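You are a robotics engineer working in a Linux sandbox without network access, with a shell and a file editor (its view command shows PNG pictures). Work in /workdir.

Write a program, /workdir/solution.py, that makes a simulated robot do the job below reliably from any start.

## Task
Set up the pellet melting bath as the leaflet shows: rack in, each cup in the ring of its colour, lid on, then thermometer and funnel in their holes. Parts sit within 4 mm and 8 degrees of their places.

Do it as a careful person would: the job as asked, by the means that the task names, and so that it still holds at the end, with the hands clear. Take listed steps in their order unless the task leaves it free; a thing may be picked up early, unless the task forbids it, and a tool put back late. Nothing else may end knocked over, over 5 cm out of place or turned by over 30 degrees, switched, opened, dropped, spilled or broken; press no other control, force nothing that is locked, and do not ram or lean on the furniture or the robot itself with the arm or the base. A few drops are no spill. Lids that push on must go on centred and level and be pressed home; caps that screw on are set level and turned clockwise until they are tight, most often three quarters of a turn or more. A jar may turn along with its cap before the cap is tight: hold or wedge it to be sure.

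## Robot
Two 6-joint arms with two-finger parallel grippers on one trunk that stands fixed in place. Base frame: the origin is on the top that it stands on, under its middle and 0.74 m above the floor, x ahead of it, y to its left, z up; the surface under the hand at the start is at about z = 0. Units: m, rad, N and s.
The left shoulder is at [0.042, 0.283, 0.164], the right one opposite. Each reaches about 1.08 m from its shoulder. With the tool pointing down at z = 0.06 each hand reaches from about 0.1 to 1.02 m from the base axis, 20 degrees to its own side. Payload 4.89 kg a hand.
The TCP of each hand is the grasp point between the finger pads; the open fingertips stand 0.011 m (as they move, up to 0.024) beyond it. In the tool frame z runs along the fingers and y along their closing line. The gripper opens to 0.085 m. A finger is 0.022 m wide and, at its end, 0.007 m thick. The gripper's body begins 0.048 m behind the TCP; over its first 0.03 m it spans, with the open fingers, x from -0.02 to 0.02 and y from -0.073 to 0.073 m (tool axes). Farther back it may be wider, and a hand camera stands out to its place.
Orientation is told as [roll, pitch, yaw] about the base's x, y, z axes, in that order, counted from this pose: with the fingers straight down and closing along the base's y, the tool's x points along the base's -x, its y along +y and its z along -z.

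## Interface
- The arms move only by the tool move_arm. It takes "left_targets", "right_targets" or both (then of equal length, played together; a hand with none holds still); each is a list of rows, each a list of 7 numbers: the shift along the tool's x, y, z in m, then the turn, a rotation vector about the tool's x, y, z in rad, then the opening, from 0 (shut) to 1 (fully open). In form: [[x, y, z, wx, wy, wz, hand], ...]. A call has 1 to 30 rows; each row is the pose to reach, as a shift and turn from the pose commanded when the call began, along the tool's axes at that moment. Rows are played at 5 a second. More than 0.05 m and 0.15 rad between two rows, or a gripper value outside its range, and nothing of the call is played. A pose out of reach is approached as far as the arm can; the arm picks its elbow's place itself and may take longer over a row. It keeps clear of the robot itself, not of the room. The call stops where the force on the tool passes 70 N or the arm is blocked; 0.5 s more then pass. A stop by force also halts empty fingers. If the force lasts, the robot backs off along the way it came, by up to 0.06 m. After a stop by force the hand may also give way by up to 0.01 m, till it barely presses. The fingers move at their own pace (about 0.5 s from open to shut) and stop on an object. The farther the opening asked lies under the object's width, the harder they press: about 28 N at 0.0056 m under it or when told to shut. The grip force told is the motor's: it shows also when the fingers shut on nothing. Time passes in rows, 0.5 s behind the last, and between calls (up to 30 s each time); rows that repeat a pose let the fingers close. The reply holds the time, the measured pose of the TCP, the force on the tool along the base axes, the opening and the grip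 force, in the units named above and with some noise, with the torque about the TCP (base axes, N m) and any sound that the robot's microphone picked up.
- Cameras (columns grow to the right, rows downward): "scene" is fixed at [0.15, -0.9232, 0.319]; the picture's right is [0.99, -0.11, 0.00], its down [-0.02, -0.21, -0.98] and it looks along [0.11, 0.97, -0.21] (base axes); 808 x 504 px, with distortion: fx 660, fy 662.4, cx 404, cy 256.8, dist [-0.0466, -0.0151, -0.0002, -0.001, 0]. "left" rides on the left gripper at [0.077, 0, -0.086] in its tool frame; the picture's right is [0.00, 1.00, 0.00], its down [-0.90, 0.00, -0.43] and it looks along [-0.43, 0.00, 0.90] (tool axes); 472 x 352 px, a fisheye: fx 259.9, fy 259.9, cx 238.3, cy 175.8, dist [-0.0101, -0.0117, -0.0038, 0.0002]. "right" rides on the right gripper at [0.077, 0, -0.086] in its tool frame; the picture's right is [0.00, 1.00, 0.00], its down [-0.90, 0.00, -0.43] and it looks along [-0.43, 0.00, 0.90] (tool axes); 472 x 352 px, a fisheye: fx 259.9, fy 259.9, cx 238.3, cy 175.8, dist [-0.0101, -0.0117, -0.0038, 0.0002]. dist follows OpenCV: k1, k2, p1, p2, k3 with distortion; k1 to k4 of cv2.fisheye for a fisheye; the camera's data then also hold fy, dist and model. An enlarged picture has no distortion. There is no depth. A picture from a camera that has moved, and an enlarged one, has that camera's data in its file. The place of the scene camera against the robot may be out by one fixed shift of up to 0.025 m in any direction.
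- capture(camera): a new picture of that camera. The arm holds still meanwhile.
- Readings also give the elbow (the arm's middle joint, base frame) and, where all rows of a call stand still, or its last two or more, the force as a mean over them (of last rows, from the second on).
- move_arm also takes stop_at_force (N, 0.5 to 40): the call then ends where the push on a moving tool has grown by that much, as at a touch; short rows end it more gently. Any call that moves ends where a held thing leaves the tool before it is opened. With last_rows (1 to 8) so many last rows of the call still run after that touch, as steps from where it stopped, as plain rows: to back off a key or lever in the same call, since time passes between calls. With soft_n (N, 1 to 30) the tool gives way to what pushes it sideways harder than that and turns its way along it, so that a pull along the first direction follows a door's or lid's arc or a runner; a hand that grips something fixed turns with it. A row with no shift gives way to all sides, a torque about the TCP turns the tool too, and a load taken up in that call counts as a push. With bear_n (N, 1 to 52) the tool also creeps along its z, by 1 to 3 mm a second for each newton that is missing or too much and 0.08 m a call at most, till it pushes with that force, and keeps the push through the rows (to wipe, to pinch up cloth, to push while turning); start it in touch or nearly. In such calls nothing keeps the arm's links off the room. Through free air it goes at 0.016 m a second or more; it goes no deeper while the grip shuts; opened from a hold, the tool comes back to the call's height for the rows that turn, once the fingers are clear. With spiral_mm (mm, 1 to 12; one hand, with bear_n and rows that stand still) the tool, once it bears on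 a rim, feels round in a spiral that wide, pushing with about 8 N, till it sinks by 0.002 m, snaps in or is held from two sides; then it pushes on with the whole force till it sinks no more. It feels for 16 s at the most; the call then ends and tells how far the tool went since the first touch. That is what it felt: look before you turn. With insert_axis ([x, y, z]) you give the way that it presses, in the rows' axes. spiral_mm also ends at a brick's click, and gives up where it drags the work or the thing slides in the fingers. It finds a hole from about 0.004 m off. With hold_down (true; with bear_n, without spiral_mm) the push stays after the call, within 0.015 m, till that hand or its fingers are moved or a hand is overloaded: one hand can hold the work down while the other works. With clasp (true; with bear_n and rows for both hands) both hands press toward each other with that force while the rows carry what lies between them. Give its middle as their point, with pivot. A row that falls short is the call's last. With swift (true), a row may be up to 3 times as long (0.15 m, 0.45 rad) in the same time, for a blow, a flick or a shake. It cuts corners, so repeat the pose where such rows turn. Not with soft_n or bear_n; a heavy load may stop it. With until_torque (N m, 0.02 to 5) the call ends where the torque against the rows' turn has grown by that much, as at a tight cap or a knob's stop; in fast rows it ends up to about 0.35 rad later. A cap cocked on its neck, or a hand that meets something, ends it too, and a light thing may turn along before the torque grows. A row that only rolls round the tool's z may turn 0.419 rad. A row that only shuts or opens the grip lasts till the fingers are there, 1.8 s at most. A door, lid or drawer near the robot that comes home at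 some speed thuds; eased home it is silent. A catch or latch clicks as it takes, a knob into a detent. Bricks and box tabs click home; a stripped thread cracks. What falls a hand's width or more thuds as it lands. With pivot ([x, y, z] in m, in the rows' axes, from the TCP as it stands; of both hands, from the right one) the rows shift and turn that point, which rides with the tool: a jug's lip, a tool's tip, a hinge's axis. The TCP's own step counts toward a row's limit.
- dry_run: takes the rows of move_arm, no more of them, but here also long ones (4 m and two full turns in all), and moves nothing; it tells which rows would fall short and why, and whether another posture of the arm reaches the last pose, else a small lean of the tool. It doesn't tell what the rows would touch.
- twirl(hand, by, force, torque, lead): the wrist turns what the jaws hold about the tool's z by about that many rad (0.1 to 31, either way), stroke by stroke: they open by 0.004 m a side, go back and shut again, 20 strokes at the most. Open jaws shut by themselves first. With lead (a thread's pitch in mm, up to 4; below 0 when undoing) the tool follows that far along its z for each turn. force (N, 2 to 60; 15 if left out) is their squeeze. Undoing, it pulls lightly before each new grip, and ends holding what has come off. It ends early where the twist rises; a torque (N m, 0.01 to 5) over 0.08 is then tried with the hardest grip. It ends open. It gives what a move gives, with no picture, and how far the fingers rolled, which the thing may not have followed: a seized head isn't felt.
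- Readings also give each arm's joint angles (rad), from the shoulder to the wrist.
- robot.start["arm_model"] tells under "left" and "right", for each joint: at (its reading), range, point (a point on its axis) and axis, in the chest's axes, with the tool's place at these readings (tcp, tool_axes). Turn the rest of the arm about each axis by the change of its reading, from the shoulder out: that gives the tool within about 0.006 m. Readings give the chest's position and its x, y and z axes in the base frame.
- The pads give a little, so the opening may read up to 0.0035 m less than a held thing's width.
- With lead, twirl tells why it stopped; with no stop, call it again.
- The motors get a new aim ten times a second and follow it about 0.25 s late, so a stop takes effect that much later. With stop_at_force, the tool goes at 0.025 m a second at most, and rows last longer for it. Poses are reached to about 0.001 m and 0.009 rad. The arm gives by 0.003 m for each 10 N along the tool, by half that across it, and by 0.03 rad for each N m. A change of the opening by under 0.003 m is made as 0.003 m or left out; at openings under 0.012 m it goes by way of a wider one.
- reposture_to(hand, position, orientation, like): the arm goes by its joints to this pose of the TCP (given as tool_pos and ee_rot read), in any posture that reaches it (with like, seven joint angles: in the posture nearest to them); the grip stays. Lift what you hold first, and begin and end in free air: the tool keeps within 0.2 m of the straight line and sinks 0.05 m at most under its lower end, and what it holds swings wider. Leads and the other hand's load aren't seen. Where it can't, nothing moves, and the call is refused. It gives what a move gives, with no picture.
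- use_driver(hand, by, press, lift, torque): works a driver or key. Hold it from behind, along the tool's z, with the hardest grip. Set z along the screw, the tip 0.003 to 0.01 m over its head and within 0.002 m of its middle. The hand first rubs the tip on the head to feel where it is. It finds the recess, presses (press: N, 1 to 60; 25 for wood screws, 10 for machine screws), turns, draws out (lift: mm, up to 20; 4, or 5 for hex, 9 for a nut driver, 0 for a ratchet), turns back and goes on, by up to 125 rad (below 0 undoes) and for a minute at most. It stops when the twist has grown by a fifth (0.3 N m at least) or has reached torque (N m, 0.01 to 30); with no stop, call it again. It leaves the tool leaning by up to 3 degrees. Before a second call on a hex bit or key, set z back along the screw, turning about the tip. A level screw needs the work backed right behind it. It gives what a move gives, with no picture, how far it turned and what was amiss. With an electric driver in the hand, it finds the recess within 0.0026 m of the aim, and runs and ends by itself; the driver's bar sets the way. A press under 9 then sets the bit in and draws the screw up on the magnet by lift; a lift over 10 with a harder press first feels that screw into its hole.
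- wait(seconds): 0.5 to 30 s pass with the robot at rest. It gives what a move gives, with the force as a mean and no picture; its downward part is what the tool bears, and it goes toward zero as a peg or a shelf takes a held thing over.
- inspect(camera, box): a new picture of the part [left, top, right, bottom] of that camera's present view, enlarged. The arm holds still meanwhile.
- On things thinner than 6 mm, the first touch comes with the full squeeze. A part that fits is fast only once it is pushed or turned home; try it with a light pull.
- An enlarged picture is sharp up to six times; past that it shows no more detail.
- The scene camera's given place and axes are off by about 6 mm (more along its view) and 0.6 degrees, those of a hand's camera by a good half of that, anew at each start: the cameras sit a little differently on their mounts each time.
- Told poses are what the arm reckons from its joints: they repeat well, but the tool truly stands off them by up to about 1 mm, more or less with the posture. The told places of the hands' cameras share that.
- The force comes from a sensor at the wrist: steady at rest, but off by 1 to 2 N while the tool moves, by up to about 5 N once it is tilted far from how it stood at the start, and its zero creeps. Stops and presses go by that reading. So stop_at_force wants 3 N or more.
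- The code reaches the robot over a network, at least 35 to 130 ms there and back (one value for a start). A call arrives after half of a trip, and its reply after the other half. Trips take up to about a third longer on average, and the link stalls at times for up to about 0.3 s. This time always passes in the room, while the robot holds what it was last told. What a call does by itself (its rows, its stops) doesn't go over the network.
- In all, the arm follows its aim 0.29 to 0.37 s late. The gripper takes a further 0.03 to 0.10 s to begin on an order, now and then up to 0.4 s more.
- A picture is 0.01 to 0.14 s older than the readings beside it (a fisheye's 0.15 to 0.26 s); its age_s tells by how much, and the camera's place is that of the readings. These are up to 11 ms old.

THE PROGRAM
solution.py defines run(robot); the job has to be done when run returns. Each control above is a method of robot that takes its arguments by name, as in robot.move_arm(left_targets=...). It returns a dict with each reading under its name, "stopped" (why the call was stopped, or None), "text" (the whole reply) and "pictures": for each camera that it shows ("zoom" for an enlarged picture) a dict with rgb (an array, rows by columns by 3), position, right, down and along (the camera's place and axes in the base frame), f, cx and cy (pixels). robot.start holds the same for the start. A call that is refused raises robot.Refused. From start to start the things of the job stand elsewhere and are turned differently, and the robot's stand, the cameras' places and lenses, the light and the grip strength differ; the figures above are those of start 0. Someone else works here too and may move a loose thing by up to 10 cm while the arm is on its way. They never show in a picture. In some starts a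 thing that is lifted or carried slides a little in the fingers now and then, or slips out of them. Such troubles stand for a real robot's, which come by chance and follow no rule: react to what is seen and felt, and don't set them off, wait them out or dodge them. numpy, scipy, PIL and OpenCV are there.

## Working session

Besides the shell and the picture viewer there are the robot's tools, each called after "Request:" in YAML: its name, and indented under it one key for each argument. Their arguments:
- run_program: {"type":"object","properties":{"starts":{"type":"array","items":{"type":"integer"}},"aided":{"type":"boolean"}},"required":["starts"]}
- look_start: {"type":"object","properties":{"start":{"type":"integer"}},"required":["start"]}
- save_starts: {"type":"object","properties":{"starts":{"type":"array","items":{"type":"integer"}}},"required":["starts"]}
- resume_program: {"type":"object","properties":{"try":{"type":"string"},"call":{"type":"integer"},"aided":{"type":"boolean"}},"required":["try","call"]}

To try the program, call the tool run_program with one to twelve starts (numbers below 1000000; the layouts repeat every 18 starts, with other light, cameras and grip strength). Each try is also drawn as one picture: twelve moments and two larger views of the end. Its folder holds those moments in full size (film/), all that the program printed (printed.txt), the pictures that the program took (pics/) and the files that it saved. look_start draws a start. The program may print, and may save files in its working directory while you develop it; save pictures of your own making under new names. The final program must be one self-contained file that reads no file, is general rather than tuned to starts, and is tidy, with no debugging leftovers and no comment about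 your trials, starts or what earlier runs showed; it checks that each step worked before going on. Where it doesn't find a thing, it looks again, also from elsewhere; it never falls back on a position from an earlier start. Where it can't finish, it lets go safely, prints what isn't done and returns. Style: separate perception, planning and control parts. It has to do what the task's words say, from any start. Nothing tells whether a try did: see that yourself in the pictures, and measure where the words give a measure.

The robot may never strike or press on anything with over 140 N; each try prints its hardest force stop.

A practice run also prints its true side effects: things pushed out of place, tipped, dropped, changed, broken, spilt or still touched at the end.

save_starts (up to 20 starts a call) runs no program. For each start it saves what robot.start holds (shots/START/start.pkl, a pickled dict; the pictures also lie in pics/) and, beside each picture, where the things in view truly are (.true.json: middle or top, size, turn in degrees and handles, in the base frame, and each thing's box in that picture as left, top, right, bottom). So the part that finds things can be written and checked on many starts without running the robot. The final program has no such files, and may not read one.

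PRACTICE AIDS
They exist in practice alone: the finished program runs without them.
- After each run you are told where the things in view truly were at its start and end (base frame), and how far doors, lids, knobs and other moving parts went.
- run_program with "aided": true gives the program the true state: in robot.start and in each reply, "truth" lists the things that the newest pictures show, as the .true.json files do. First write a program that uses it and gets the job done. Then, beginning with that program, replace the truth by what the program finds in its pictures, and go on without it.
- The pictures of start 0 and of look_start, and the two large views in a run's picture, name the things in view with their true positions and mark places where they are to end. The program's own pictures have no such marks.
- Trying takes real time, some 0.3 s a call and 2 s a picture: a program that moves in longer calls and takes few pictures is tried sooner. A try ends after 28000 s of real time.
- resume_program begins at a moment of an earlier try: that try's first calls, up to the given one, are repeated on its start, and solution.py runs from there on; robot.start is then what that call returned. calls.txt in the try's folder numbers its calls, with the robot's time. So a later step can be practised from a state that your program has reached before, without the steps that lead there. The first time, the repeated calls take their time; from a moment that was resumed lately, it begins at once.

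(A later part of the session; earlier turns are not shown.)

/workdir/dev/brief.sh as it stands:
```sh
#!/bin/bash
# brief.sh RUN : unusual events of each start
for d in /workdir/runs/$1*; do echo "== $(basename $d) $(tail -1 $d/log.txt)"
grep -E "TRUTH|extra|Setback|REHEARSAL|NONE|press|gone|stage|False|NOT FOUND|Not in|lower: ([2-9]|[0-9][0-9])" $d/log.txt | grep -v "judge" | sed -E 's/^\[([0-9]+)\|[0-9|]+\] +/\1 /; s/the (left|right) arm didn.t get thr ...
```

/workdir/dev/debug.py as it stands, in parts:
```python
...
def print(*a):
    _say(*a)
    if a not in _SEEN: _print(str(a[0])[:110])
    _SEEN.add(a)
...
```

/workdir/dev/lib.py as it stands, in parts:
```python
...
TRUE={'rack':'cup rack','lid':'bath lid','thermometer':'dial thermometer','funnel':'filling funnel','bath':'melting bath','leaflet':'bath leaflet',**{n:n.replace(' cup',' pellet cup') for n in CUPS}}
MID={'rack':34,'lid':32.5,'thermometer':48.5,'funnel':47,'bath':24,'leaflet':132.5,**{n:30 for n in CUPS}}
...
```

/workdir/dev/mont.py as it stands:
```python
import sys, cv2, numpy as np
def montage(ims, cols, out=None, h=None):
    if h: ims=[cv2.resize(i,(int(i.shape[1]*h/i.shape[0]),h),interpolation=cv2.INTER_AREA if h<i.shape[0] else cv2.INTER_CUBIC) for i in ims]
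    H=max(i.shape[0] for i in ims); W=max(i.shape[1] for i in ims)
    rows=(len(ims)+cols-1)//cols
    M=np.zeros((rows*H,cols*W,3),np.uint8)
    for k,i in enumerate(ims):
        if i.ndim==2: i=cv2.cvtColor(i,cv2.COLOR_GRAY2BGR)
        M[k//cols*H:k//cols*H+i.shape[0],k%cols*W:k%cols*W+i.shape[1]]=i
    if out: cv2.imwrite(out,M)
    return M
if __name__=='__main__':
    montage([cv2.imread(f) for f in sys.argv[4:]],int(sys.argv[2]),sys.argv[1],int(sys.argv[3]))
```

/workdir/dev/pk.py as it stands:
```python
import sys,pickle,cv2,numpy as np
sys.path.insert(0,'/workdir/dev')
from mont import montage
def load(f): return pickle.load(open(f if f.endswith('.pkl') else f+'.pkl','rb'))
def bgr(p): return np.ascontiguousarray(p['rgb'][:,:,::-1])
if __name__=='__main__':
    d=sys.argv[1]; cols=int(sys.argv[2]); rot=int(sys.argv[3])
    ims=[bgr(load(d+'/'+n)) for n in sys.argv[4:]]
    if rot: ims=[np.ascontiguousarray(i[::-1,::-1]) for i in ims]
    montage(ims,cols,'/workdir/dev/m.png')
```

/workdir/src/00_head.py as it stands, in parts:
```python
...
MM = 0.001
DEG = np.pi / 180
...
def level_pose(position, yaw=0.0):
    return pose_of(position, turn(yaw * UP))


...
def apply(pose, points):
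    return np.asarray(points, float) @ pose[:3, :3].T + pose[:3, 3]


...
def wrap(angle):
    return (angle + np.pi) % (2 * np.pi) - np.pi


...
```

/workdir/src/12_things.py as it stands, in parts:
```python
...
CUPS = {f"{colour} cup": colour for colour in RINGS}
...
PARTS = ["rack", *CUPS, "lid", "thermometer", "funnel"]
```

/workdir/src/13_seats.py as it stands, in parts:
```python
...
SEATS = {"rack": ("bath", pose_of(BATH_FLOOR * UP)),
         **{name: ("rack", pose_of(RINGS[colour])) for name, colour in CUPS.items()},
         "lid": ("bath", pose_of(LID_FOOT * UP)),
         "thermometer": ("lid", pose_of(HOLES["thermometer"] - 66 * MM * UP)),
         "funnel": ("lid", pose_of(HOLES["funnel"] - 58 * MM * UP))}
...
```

Request:
run_program:
  starts: [100,101,102,103,104,105,106,107,108,109,110,111]
  aided: true

```text
start 100: the program ran to its end; ended at 479 s after 296 calls; force stops 0; side effects: none; picture: runs/021_start100/film.png
truly, at the start (base frame, m): cup rack middle [0.358, 0.206, 0.039], turned -107.0 degrees; white pellet cup middle [0.235, -0.34, 0.039], turned -90.0 degrees; brown pellet cup middle [0.237, -0.038, 0.039], turned 136.0 degrees; yellow pellet cup middle [0.235, -0.265, 0.039], turned -90.0 degrees; black pellet cup middle [0.235, -0.16, 0.039], turned -74.0 degrees; bath lid middle [0.346, -0.35, 0.042], turned -90.0 degrees; dial thermometer middle [0.205, 0.171, 0.047], turned 155.0 degrees; filling funnel middle [0.238, 0.1, 0.068], turned -90.0 degrees; bath leaflet middle [0.582, -0.099, 0.133], turned -93.0 degrees; melting bath middle [0.346, -0.105, 0.033], turned -90.0 degrees; bath board middle [0.31, -0.105, 0.04], turned -90.0 degrees
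truly, at the end (base frame, m): bath lid middle [0.346, -0.105, 0.083], turned -90.0 degrees; dial thermometer middle [0.347, -0.029, 0.076], turned -90.0 degrees; filling funnel middle [0.346, -0.181, 0.082], turned -136.0 degrees; red-jointed horn segment middle [0.413, -0.531, 0.026], turned -109.0 degrees; red-jointed horn segment middle [0.324, -0.569, 0.027], turned -62.0 degrees
The bath is set up.

start 101: the program ran to its end; ended at 524 s after 344 calls; force stops 0; side effects: none; picture: runs/021_start101/film.png
truly, at the start (base frame, m): cup rack middle [0.35, 0.23, 0.043], turned -90.0 degrees; white pellet cup middle [0.237, 0.018, 0.039], turned 27.0 degrees; brown pellet cup middle [0.246, 0.139, 0.039], turned -107.0 degrees; yellow pellet cup middle [0.201, -0.081, 0.039], turned 91.0 degrees; black pellet cup middle [0.206, -0.313, 0.039], turned -40.0 degrees; bath lid middle [0.346, -0.25, 0.042], turned -90.0 degrees; dial thermometer middle [0.437, 0.241, 0.03], turned 151.0 degrees; filling funnel middle [0.238, 0.2, 0.068], turned -90.0 degrees; bath leaflet middle [0.556, -0.075, 0.133], turned -83.0 degrees; melting bath middle [0.346, -0.005, 0.033], turned -90.0 degrees; red-jointed horn segment middle [0.413, -0.431, 0.026], turned -109.0 degrees; bath board middle [0.31, -0.005, 0.04], turned -90.0 degrees
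truly, at the end (base frame, m): bath lid middle [0.346, -0.005, 0.083], turned -90.0 degrees; dial thermometer middle [0.347, 0.07, 0.076], turned -91.0 degrees; filling funnel middle [0.346, -0.081, 0.082], turned -122.0 degrees; red-jointed horn segment middle [0.413, -0.431, 0.026], turned -109.0 degrees; red-jointed horn segment middle [0.324, -0.469, 0.027], turned -62.0 degrees; red-jointed horn segment middle [0.415, -0.52, 0.027], turned -81.0 degrees; red-jointed horn tip middle [0.333, -0.567, 0.036], turned -125.0 degrees; red-jointed horn segment middle [0.245, -0.496, 0.026], turned -104.0 degrees
Setback: the black cup isn't where it should be
The bath is set up.

start 102: the program ran to its end; ended at 571 s after 374 calls; force stops 0; side effects: none; picture: runs/021_start102/film.png
truly, at the start (base frame, m): cup rack middle [0.394, 0.092, 0.039], turned -172.0 degrees; white pellet cup middle [0.201, -0.062, 0.039], turned -6.0 degrees; brown pellet cup middle [0.219, 0.001, 0.039], turned 14.0 degrees; yellow pellet cup middle [0.208, -0.316, 0.039], turned 155.0 degrees; black pellet cup middle [0.458, -0.276, 0.03], turned -82.0 degrees; bath lid middle [0.346, -0.35, 0.042], turned -90.0 degrees; dial thermometer middle [0.213, 0.215, 0.015], turned -64.0 degrees; filling funnel middle [0.238, 0.1, 0.068], turned -90.0 degrees; bath leaflet middle [0.605, -0.09, 0.133], turned -90.0 degrees; red-jointed horn segment middle [0.413, -0.53, 0.026], turned -109.0 degrees; red-jointed horn segment middle [0.415, -0.62, 0.027], turned -81.0 degrees; red-jointed horn segment middle [0.325, -0.569, 0.027], turned -62.0 degrees; melting bath middle [0.346, -0.105, 0.033], turned -90.0 degrees
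truly, at the end (base frame, m): bath lid middle [0.347, -0.105, 0.083], turned -90.0 degrees; dial thermometer middle [0.346, -0.03, 0.076], turned -88.0 degrees; filling funnel middle [0.347, -0.181, 0.082], turned -135.0 degrees; red-jointed horn segment middle [0.413, -0.53, 0.026], turned -109.0 degrees; red-jointed horn segment middle [0.325, -0.569, 0.027], turned -62.0 degrees
Setback: the left arm didn't get through: stopped in row 9 (left hand): the held thing left the tool; the comm
Setback: the right arm didn't get through: stopped in row 11 (right hand): the held thing left the tool; the c
The bath is set up.

start 103: the program ran to its end; ended at 553 s after 342 calls; force stops 0; side effects: none; picture: runs/021_start103/film.png
truly, at the start (base frame, m): cup rack middle [0.393, 0.285, 0.039], turned 130.0 degrees; white pellet cup middle [0.219, -0.265, 0.039], turned -128.0 degrees; brown pellet cup middle [0.227, 0.138, 0.039], turned -25.0 degrees; yellow pellet cup middle [0.265, -0.186, 0.039], turned -73.0 degrees; black pellet cup middle [0.211, 0.034, 0.039], turned -25.0 degrees; bath lid middle [0.398, -0.272, 0.041], turned 105.0 degrees; dial thermometer middle [0.203, 0.288, 0.047], turned 145.0 degrees; filling funnel middle [0.238, 0.2, 0.068], turned -90.0 degrees; bath leaflet middle [0.608, 0.0, 0.133], turned -89.0 degrees; melting bath middle [0.346, -0.005, 0.033], turned -90.0 degrees; bath board middle [0.31, -0.005, 0.04], turned -90.0 degrees
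truly, at the end (base frame, m): bath lid middle [0.346, -0.005, 0.083], turned -90.0 degrees; dial thermometer middle [0.345, 0.072, 0.076], turned -90.0 degrees; filling funnel middle [0.347, -0.082, 0.082], turned -119.0 degrees; red-jointed horn segment middle [0.413, -0.431, 0.026], turned -109.0 degrees; red-jointed horn segment middle [0.324, -0.469, 0.027], turned -62.0 degrees; red-jointed horn segment middle [0.415, -0.52, 0.027], turned -81.0 degrees; red-jointed horn tip middle [0.333, -0.567, 0.036], turned -125.0 degrees; red-jointed horn segment middle [0.245, -0.496, 0.026], turned -104.0 degrees
Setback: the black cup isn't where it should be
The bath is set up.

start 104: the program ran to its end; ended at 485 s after 296 calls; force stops 0; side effects: none; picture: runs/021_start104/film.png
truly, at the start (base frame, m): cup rack middle [0.384, 0.17, 0.043], turned -46.0 degrees; white pellet cup middle [0.205, -0.29, 0.039], turned -113.0 degrees; brown pellet cup middle [0.457, 0.003, 0.03], turned -149.0 degrees; yellow pellet cup middle [0.232, -0.391, 0.039], turned -178.0 degrees; black pellet cup middle [0.232, -0.027, 0.039], turned 7.0 degrees; bath lid middle [0.346, -0.3, 0.042], turned -90.0 degrees; dial thermometer middle [0.212, 0.29, 0.016], turned 109.0 degrees; filling funnel middle [0.238, 0.15, 0.068], turned -90.0 degrees; bath leaflet middle [0.616, -0.053, 0.133], turned -91.0 degrees; melting bath middle [0.346, -0.055, 0.033], turned -90.0 degrees; bath board middle [0.31, -0.055, 0.04], turned -90.0 degrees
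truly, at the end (base frame, m): bath lid middle [0.346, -0.055, 0.083], turned -90.0 degrees; dial thermometer middle [0.347, 0.02, 0.076], turned -90.0 degrees; filling funnel middle [0.346, -0.132, 0.082], turned -105.0 degrees; red-jointed horn segment middle [0.413, -0.481, 0.026], turned -109.0 degrees; red-jointed horn segment middle [0.324, -0.519, 0.027], turned -62.0 degrees; red-jointed horn segment middle [0.415, -0.57, 0.027], turned -81.0 degrees
The bath is set up.

start 105: the program ran to its end; ended at 593 s after 385 calls; force stops 0; side effects: none; picture: runs/021_start105/film.png
truly, at the start (base frame, m): cup rack middle [0.356, 0.244, 0.039], turned -106.0 degrees; white pellet cup middle [0.238, -0.418, 0.039], turned 140.0 degrees; brown pellet cup middle [0.207, -0.097, 0.039], turned 89.0 degrees; yellow pellet cup middle [0.208, -0.345, 0.039], turned 41.0 degrees; black pellet cup middle [0.219, -0.277, 0.039], turned -77.0 degrees; bath lid middle [0.346, -0.35, 0.042], turned -90.0 degrees; filling funnel middle [0.238, 0.1, 0.068], turned -90.0 degrees; bath leaflet middle [0.571, -0.152, 0.133], turned -85.0 degrees; melting bath middle [0.346, -0.105, 0.033], turned -90.0 degrees
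truly, at the end (base frame, m): bath lid middle [0.346, -0.105, 0.083], turned -90.0 degrees; dial thermometer middle [0.346, -0.031, 0.076], turned -89.0 degrees; filling funnel middle [0.345, -0.181, 0.082], turned -136.0 degrees; red-jointed horn segment middle [0.413, -0.531, 0.026], turned -109.0 degrees; bath leaflet middle [0.571, -0.152, 0.133], turned -85.0 degrees; red-jointed horn segment middle [0.324, -0.569, 0.027], turned -62.0 degrees
Setback: the black cup isn't where it should be
Setback: the right arm didn't get through: stopped in row 8 (right hand): the held thing left the tool; the co
The bath is set up.

start 106: the program ran to its end; ended at 499 s after 300 calls; force stops 0; side effects: none; picture: runs/021_start106/film.png
truly, at the start (base frame, m): cup rack middle [0.398, 0.202, 0.039], turned 158.0 degrees; white pellet cup middle [0.205, -0.383, 0.039], turned -4.0 degrees; brown pellet cup middle [0.455, -0.217, 0.03], turned 89.0 degrees; yellow pellet cup middle [0.235, -0.15, 0.039], turned 0.0 degrees; black pellet cup middle [0.206, -0.074, 0.039], turned 91.0 degrees; bath lid middle [0.346, -0.35, 0.042], turned -90.0 degrees; dial thermometer middle [0.211, 0.198, 0.02], turned -179.0 degrees; filling funnel middle [0.238, 0.1, 0.068], turned -90.0 degrees; bath leaflet middle [0.604, -0.123, 0.133], turned -90.0 degrees; melting bath middle [0.346, -0.105, 0.033], turned -90.0 degrees; red-jointed horn segment middle [0.413, -0.531, 0.026], turned -109.0 degrees; bath board middle [0.31, -0.105, 0.04], turned -90.0 degrees
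truly, at the end (base frame, m): cup rack middle [0.346, -0.105, 0.05], turned -90.0 degrees; white pellet cup middle [0.319, -0.07, 0.046], turned 102.0 degrees; brown pellet cup middle [0.319, -0.142, 0.046], turned 103.0 degrees; yellow pellet cup middle [0.373, -0.07, 0.046], turned 0.0 degrees; black pellet cup middle [0.374, -0.141, 0.046], turned 62.0 degrees; bath lid middle [0.346, -0.105, 0.083], turned -90.0 degrees; dial thermometer middle [0.347, -0.027, 0.076], turned -90.0 degrees; filling funnel middle [0.346, -0.181, 0.082], turned -136.0 degrees; red-jointed horn segment middle [0.413, -0.531, 0.026], turned -109.0 degrees; red-jointed horn segment middle [0.324, -0.569, 0.027], turned -62.0 degrees
The bath is set up.

start 107: the program ran to its end; ended at 480 s after 299 calls; force stops 0; side effects: none; picture: runs/021_start107/film.png
truly, at the start (base frame, m): cup rack middle [0.388, 0.134, 0.039], turned -176.0 degrees; white pellet cup middle [0.235, -0.34, 0.039], turned -90.0 degrees; brown pellet cup middle [0.278, 0.033, 0.039], turned -65.0 degrees; yellow pellet cup middle [0.223, -0.248, 0.039], turned -170.0 degrees; black pellet cup middle [0.222, -0.131, 0.039], turned 47.0 degrees; bath lid middle [0.346, -0.35, 0.042], turned -90.0 degrees; dial thermometer middle [0.324, 0.229, 0.015], turned 166.0 degrees; filling funnel middle [0.238, 0.1, 0.068], turned -90.0 degrees; bath leaflet middle [0.566, -0.178, 0.133], turned -99.0 degrees; melting bath middle [0.346, -0.105, 0.033], turned -90.0 degrees; bath board middle [0.31, -0.105, 0.04], turned -90.0 degrees
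truly, at the end (base frame, m): bath lid middle [0.347, -0.104, 0.083], turned -90.0 degrees; dial thermometer middle [0.346, -0.029, 0.076], turned -88.0 degrees; filling funnel middle [0.347, -0.18, 0.082], turned -135.0 degrees; bath leaflet middle [0.566, -0.178, 0.133], turned -99.0 degrees; red-jointed horn segment middle [0.413, -0.531, 0.026], turned -109.0 degrees; red-jointed horn segment middle [0.324, -0.569, 0.027], turned -62.0 degrees
The bath is set up.

start 108: the program ran to its end; ended at 586 s after 337 calls; force stops 0; side effects: none; picture: runs/021_start108/film.png
truly, at the start (base frame, m): cup rack middle [0.377, 0.183, 0.039], turned 81.0 degrees; white pellet cup middle [0.248, -0.119, 0.039], turned -87.0 degrees; brown pellet cup middle [0.212, -0.03, 0.039], turned -112.0 degrees; yellow pellet cup middle [0.212, -0.411, 0.039], turned -97.0 degrees; black pellet cup middle [0.205, -0.247, 0.039], turned 36.0 degrees; bath lid middle [0.346, -0.35, 0.042], turned -90.0 degrees; dial thermometer middle [0.25, 0.227, 0.015], turned 4.0 degrees; filling funnel middle [0.238, 0.1, 0.068], turned -90.0 degrees; bath leaflet middle [0.587, -0.149, 0.133], turned -84.0 degrees; melting bath middle [0.346, -0.105, 0.033], turned -90.0 degrees; bath board middle [0.31, -0.105, 0.04], turned -90.0 degrees
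truly, at the end (base frame, m): bath lid middle [0.346, -0.105, 0.083], turned -90.0 degrees; dial thermometer middle [0.346, -0.03, 0.076], turned -90.0 degrees; filling funnel middle [0.346, -0.181, 0.082], turned -136.0 degrees; red-jointed horn segment middle [0.413, -0.531, 0.026], turned -109.0 degrees; bath leaflet middle [0.587, -0.149, 0.133], turned -84.0 degrees; red-jointed horn segment middle [0.324, -0.569, 0.027], turned -62.0 degrees
The bath is set up.

start 109: the program ran to its end; ended at 551 s after 333 calls; force stops 0; side effects: none; picture: runs/021_start109/film.png
truly, at the start (base frame, m): cup rack middle [0.395, 0.24, 0.043], turned -105.0 degrees; white pellet cup middle [0.226, -0.196, 0.039], turned 68.0 degrees; brown pellet cup middle [0.217, 0.066, 0.039], turned 21.0 degrees; yellow pellet cup middle [0.453, -0.018, 0.03], turned 28.0 degrees; black pellet cup middle [0.229, -0.276, 0.039], turned 11.0 degrees; bath lid middle [0.371, -0.216, 0.042], turned -178.0 degrees; dial thermometer middle [0.207, 0.317, 0.015], turned -180.0 degrees; filling funnel middle [0.238, 0.2, 0.068], turned -90.0 degrees; bath leaflet middle [0.601, 0.053, 0.133], turned -90.0 degrees; melting bath middle [0.346, -0.005, 0.033], turned -90.0 degrees; bath board middle [0.31, -0.005, 0.04], turned -90.0 degrees
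truly, at the end (base frame, m): bath lid middle [0.347, -0.005, 0.083], turned -90.0 degrees; dial thermometer middle [0.347, 0.071, 0.076], turned -90.0 degrees; filling funnel middle [0.346, -0.08, 0.082], turned -120.0 degrees; red-jointed horn segment middle [0.413, -0.431, 0.026], turned -109.0 degrees; red-jointed horn segment middle [0.324, -0.469, 0.027], turned -62.0 degrees; red-jointed horn segment middle [0.415, -0.52, 0.027], turned -81.0 degrees; red-jointed horn tip middle [0.333, -0.567, 0.036], turned -125.0 degrees; red-jointed horn segment middle [0.245, -0.496, 0.026], turned -104.0 degrees
The bath is set up.

start 110: the program ran to its end; ended at 525 s after 340 calls; force stops 0; side effects: none; picture: runs/021_start110/film.png
truly, at the start (base frame, m): cup rack middle [0.393, 0.163, 0.039], turned 94.0 degrees; white pellet cup middle [0.242, -0.428, 0.039], turned 86.0 degrees; brown pellet cup middle [0.203, -0.176, 0.039], turned 43.0 degrees; yellow pellet cup middle [0.211, -0.254, 0.039], turned 103.0 degrees; black pellet cup middle [0.452, -0.165, 0.03], turned 97.0 degrees; bath lid middle [0.346, -0.35, 0.042], turned -90.0 degrees; dial thermometer middle [0.202, 0.224, 0.015], turned 170.0 degrees; filling funnel middle [0.238, 0.1, 0.068], turned -90.0 degrees; bath leaflet middle [0.599, -0.113, 0.133], turned -92.0 degrees; melting bath middle [0.346, -0.105, 0.033], turned -90.0 degrees; bath board middle [0.31, -0.105, 0.04], turned -90.0 degrees; red-jointed horn segment middle [0.413, -0.531, 0.026], turned -109.0 degrees
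truly, at the end (base frame, m): cup rack middle [0.346, -0.105, 0.05], turned -90.0 degrees; white pellet cup middle [0.319, -0.069, 0.046], turned 86.0 degrees; brown pellet cup middle [0.32, -0.14, 0.046], turned 43.0 degrees; yellow pellet cup middle [0.374, -0.068, 0.046], turned 84.0 degrees; black pellet cup middle [0.374, -0.141, 0.046], turned 97.0 degrees; bath lid middle [0.346, -0.104, 0.083], turned -90.0 degrees; dial thermometer middle [0.346, -0.027, 0.076], turned -90.0 degrees; filling funnel middle [0.346, -0.18, 0.082], turned -136.0 degrees; red-jointed horn segment middle [0.413, -0.531, 0.026], turned -109.0 degrees; red-jointed horn segment middle [0.324, -0.569, 0.027], turned -62.0 degrees
Setback: the right arm didn't get through: stopped in row 15 (right hand): the held thing left the tool; the c
The bath is set up.

start 111: the program ran to its end; ended at 505 s after 319 calls; force stops 0; side effects: none; picture: runs/021_start111/film.png
truly, at the start (base frame, m): cup rack middle [0.35, 0.13, 0.043], turned -90.0 degrees; white pellet cup middle [0.233, -0.438, 0.039], turned 108.0 degrees; brown pellet cup middle [0.206, -0.022, 0.039], turned 81.0 degrees; yellow pellet cup middle [0.211, -0.097, 0.039], turned -117.0 degrees; black pellet cup middle [0.23, -0.305, 0.039], turned 53.0 degrees; bath lid middle [0.346, -0.35, 0.042], turned -90.0 degrees; dial thermometer middle [0.285, 0.247, 0.016], turned -66.0 degrees; filling funnel middle [0.238, 0.1, 0.068], turned -90.0 degrees; bath leaflet middle [0.534, -0.091, 0.133], turned -91.0 degrees; melting bath middle [0.346, -0.105, 0.033], turned -90.0 degrees; bath board middle [0.31, -0.105, 0.04], turned -90.0 degrees
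truly, at the end (base frame, m): bath lid middle [0.347, -0.105, 0.083], turned -90.0 degrees; dial thermometer middle [0.347, -0.03, 0.076], turned -90.0 degrees; filling funnel middle [0.346, -0.181, 0.082], turned -135.0 degrees; red-jointed horn segment middle [0.413, -0.531, 0.026], turned -109.0 degrees; red-jointed horn segment middle [0.324, -0.569, 0.027], turned -62.0 degrees
The bath is set up.
```

```bash
cd /workdir && export OMP_NUM_THREADS=1 OPENBLAS_NUM_THREADS=1 && cat > dev/score.py <<'EOF'
"""score.py RUNPREFIX: worst true offsets of the parts from their places (last truth seen)"""
exec(open('/workdir/dev/lib.py').read())
for d in sorted(glob.glob(f'/workdir/runs/{sys.argv[1]}*')):
    D=pickle.load(open(d+'/views.p','rb')); T=D['views'][-1]['truth']; b=T['melting bath']
    bath=level_pose(np.array(b['centre'])-(0,0,.024),b['yaw']*DEG); G={'bath':bath}; out=[]
    for n in PARTS:
        G[n]=G[SEATS[n][0]]@SEATS[n][1]; t=T[TRUE[n]]
        e=np.linalg.norm(apply(G[n],(0,0,MID[n]*MM))-t['centre'])/MM; a=t['tilt'] if n in CUPS or n=='funnel' else max(t['tilt'],abs(wrap((t['yaw']-b['yaw'])*DEG)/DEG))
        out.append((e,a,n))
    print(os.path.basename(d),'OK ' if all(e<4 and a<8 for e,a,n in out) else 'BAD',' '.join(f"{e:.1f}/{a:.0f}" for e,a,n in out))
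EOF
python dev/score.py 021; dev/brief.sh 021
```

```text
021_start100 OK  1.0/0 1.0/0 1.4/0 1.0/0 1.0/0 0.0/0 1.1/0 1.0/0
021_start101 OK  1.0/0 1.4/0 1.0/0 0.0/0 1.0/0 0.0/0 1.5/1 1.0/0
021_start102 OK  1.0/0 1.0/0 1.4/0 1.0/0 1.0/0 1.0/0 1.1/2 1.4/0
021_start103 OK  0.0/0 0.0/0 0.0/0 0.0/0 1.0/0 0.0/0 1.5/0 1.7/0
021_start104 OK  0.0/0 1.0/0 0.0/0 0.0/0 1.4/0 0.0/0 1.5/0 1.4/0
021_start105 OK  0.0/0 1.4/0 1.0/0 1.0/0 1.0/0 0.0/0 2.1/1 1.4/0
021_start106 OK  0.0/0 1.0/0 1.0/0 1.0/0 1.0/0 0.0/0 2.3/0 1.0/0
021_start107 OK  1.0/0 1.0/0 1.4/0 1.0/0 1.0/0 1.4/0 0.5/2 1.7/0
021_start108 OK  0.0/0 0.0/0 1.0/0 0.0/0 1.4/0 0.0/0 1.1/0 1.0/0
021_start109 OK  0.0/0 0.0/0 1.0/0 0.0/0 1.0/0 1.0/0 1.1/0 1.4/0
021_start110 OK  0.0/0 1.4/0 1.0/0 0.0/0 1.4/0 1.0/0 2.1/0 1.4/0
021_start111 OK  1.0/0 1.0/0 1.0/0 0.0/0 1.0/0 1.0/0 1.5/0 1.0/0
== 021_start100 [296|59|644] END 478.8
138 REHEARSAL FAILED at pick [ 235.1 -339.9   69.8] [ -0.   0. -10.]
== 021_start101 [344|61|700] END 523.6
52 PLAN thermometer left stage [441.5 361.5   2.3] w=38 lean=-60 open=60 cost=4.06 (0.35,0.58)
165 track black cup False 0.32 err=[-7.1 -1.2 25. ] tilt 3.6/0
165 Setback: the black cup isn't where it should be
== 021_start102 [374|66|719] END 571.2
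70 Setback: row 9 (left hand): the held thing left the tool
245 Setback: row 11 (right hand): the held thing left the tool
== 021_start103 [342|65|717] END 552.7
128 TRUTH MOVED black pellet cup [0.211, 0.034, 0.039] 0 -> [0.243, -0.049, 0.039] 0
129 track black cup False 0.01 err=[-31.9  83.3   0.3] tilt 0.0/0
129 Setback: the black cup isn't where it should be
179 REHEARSAL FAILED at pick [ 218.8 -264.1   70. ] [ -0.  -0. -10.]
265 REHEARSAL FAILED at pick [217.  295.4 105.9] [-2.3 -1.1 -9.7]
== 021_start104 [296|60|665] END 485.2
136 REHEARSAL FAILED at pick [ 205.5 -290.7   69.6] [ -0.   0. -10.]
== 021_start105 [385|74|766] END 592.9
120 TRUTH MOVED black pellet cup [0.219, -0.277, 0.039] 0 -> [0.251, -0.235, 0.039] 0
121 track black cup False 0.00 err=[-32.5 -42.5  -0.3] tilt 0.0/0
121 Setback: the black cup isn't where it should be
180 Setback: row 8 (right hand): the held thing left the tool
278 PLAN thermometer left stage [245.6 320.    2.3] w=38 lean=60 open=60 cost=5.04 (1.49,0.23)
== 021_start106 [300|54|648] END 498.5
== 021_start107 [299|60|667] END 479.6
140 REHEARSAL FAILED at pick [ 234.3 -339.6   70. ] [ -0.  -0. -10.]
== 021_start108 [337|65|740] END 586.2
81 lower: 8.7 mm left [-2.4, -0.4, -1.8] True
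231 PLAN thermometer left stage [261.5 281.5   2.3] w=38 lean=90 open=60 cost=4.89 (0.73,0.62)
== 021_start109 [333|84|733] END 551.5
222 PLAN thermometer right stage [261.5 381.5   2.3] w=38 lean=90 open=60 cost=6.71 (1.83,1.43)
225 REHEARSAL FAILED at pick [206.5 358.6  36.3] [ -0.    0.9 -10. ]
225 PLAN thermometer right stage [300.  365.6   2.3] w=38 lean=-90 open=60 cost=7.22 (2.05,1.66)
226 REHEARSAL FAILED at pick [206.5 358.6  36.3] [ -0.    0.9 -10. ]
226 PLAN thermometer right stage [245.6 420.    2.3] w=16 lean=75 open=38 cost=7.87 (2.26,1.29)
227 REHEARSAL FAILED at pick [206.6 339.4  38.4] [ 0.  -1.7 -9.9]
227 PLAN thermometer right stage [325.6 420.    2.3] w=11 lean=-90 open=33 cost=8.35 (1.74,1.37)
== 021_start110 [340|63|696] END 525.2
102 Setback: row 15 (right hand): the held thing left the tool
== 021_start111 [319|59|666] END 505.0
209 PLAN thermometer left stage [201.5 398.5   2.3] w=16 lean=75 open=38 cost=5.47 (0.58,0.84)
```

```bash
cd /workdir && wc -l src/*.py && cat build.py && cat dev/brief.sh && cat dev/score.py
```

```text
   120 src/00_head.py
   114 src/10_outline.py
   170 src/12_things.py
    31 src/13_seats.py
   133 src/14_robot.py
   315 src/20_view.py
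   173 src/22_search.py
   215 src/24_scene.py
   349 src/30_plan.py
   107 src/40_control.py
   459 src/50_job.py
  2186 total
"""build.py [final] [resume RUN CALL] [-x extra.py] [-s STEPS]"""
import sys,glob,pickle
a=sys.argv[1:]
s=''.join(open(f).read() for f in sorted(glob.glob('/workdir/src/*.py')))
if 'final' not in a:
    r=None
    if 'resume' in a:
        i=a.index('resume'); r=(int(a[i+2]),open(f'/workdir/runs/{a[i+1]}/state{a[i+2]}.p','rb').read(),pickle.load(open('/workdir/shots/0/start.pkl','rb'))['arm_model'])
    s+=f'\nRESUME={r!r}\n'+open('/workdir/dev/debug.py').read()
    if '-x' in a: s+=open(a[a.index('-x')+1]).read()
    if '-s' in a: s+=f'\nMOST_STEPS={a[a.index("-s")+1]}\n'
open('/workdir/solution.py','w').write(s); compile(s,'solution.py','exec'); print(len(s.splitlines()),'lines')
#!/bin/bash
# brief.sh RUN : unusual events of each start
for d in /workdir/runs/$1*; do echo "== $(basename $d) $(tail -1 $d/log.txt)"
grep -E "TRUTH|extra|Setback|REHEARSAL|NONE|press|gone|stage|False|NOT FOUND|Not in|lower: ([2-9]|[0-9][0-9])" $d/log.txt | grep -v "judge" | sed -E 's/^\[([0-9]+)\|[0-9|]+\] +/\1 /; s/the (left|right) arm didn.t get through: stopped in //; s/; the commanded.*//' | cut -c1-${2:-125} | head -${3:-14}; done
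"""score.py RUNPREFIX: worst true offsets of the parts from their places (last truth seen)"""
exec(open('/workdir/dev/lib.py').read())
for d in sorted(glob.glob(f'/workdir/runs/{sys.argv[1]}*')):
    D=pickle.load(open(d+'/views.p','rb')); T=D['views'][-1]['truth']; b=T['melting bath']
    bath=level_pose(np.array(b['centre'])-(0,0,.024),b['yaw']*DEG); G={'bath':bath}; out=[]
    for n in PARTS:
        G[n]=G[SEATS[n][0]]@SEATS[n][1]; t=T[TRUE[n]]
        e=np.linalg.norm(apply(G[n],(0,0,MID[n]*MM))-t['centre'])/MM; a=t['tilt'] if n in CUPS or n=='funnel' else max(t['tilt'],abs(wrap((t['yaw']-b['yaw'])*DEG)/DEG))
        out.append((e,a,n))
    print(os.path.basename(d),'OK ' if all(e<4 and a<8 for e,a,n in out) else 'BAD',' '.join(f"{e:.1f}/{a:.0f}" for e,a,n in out))
```

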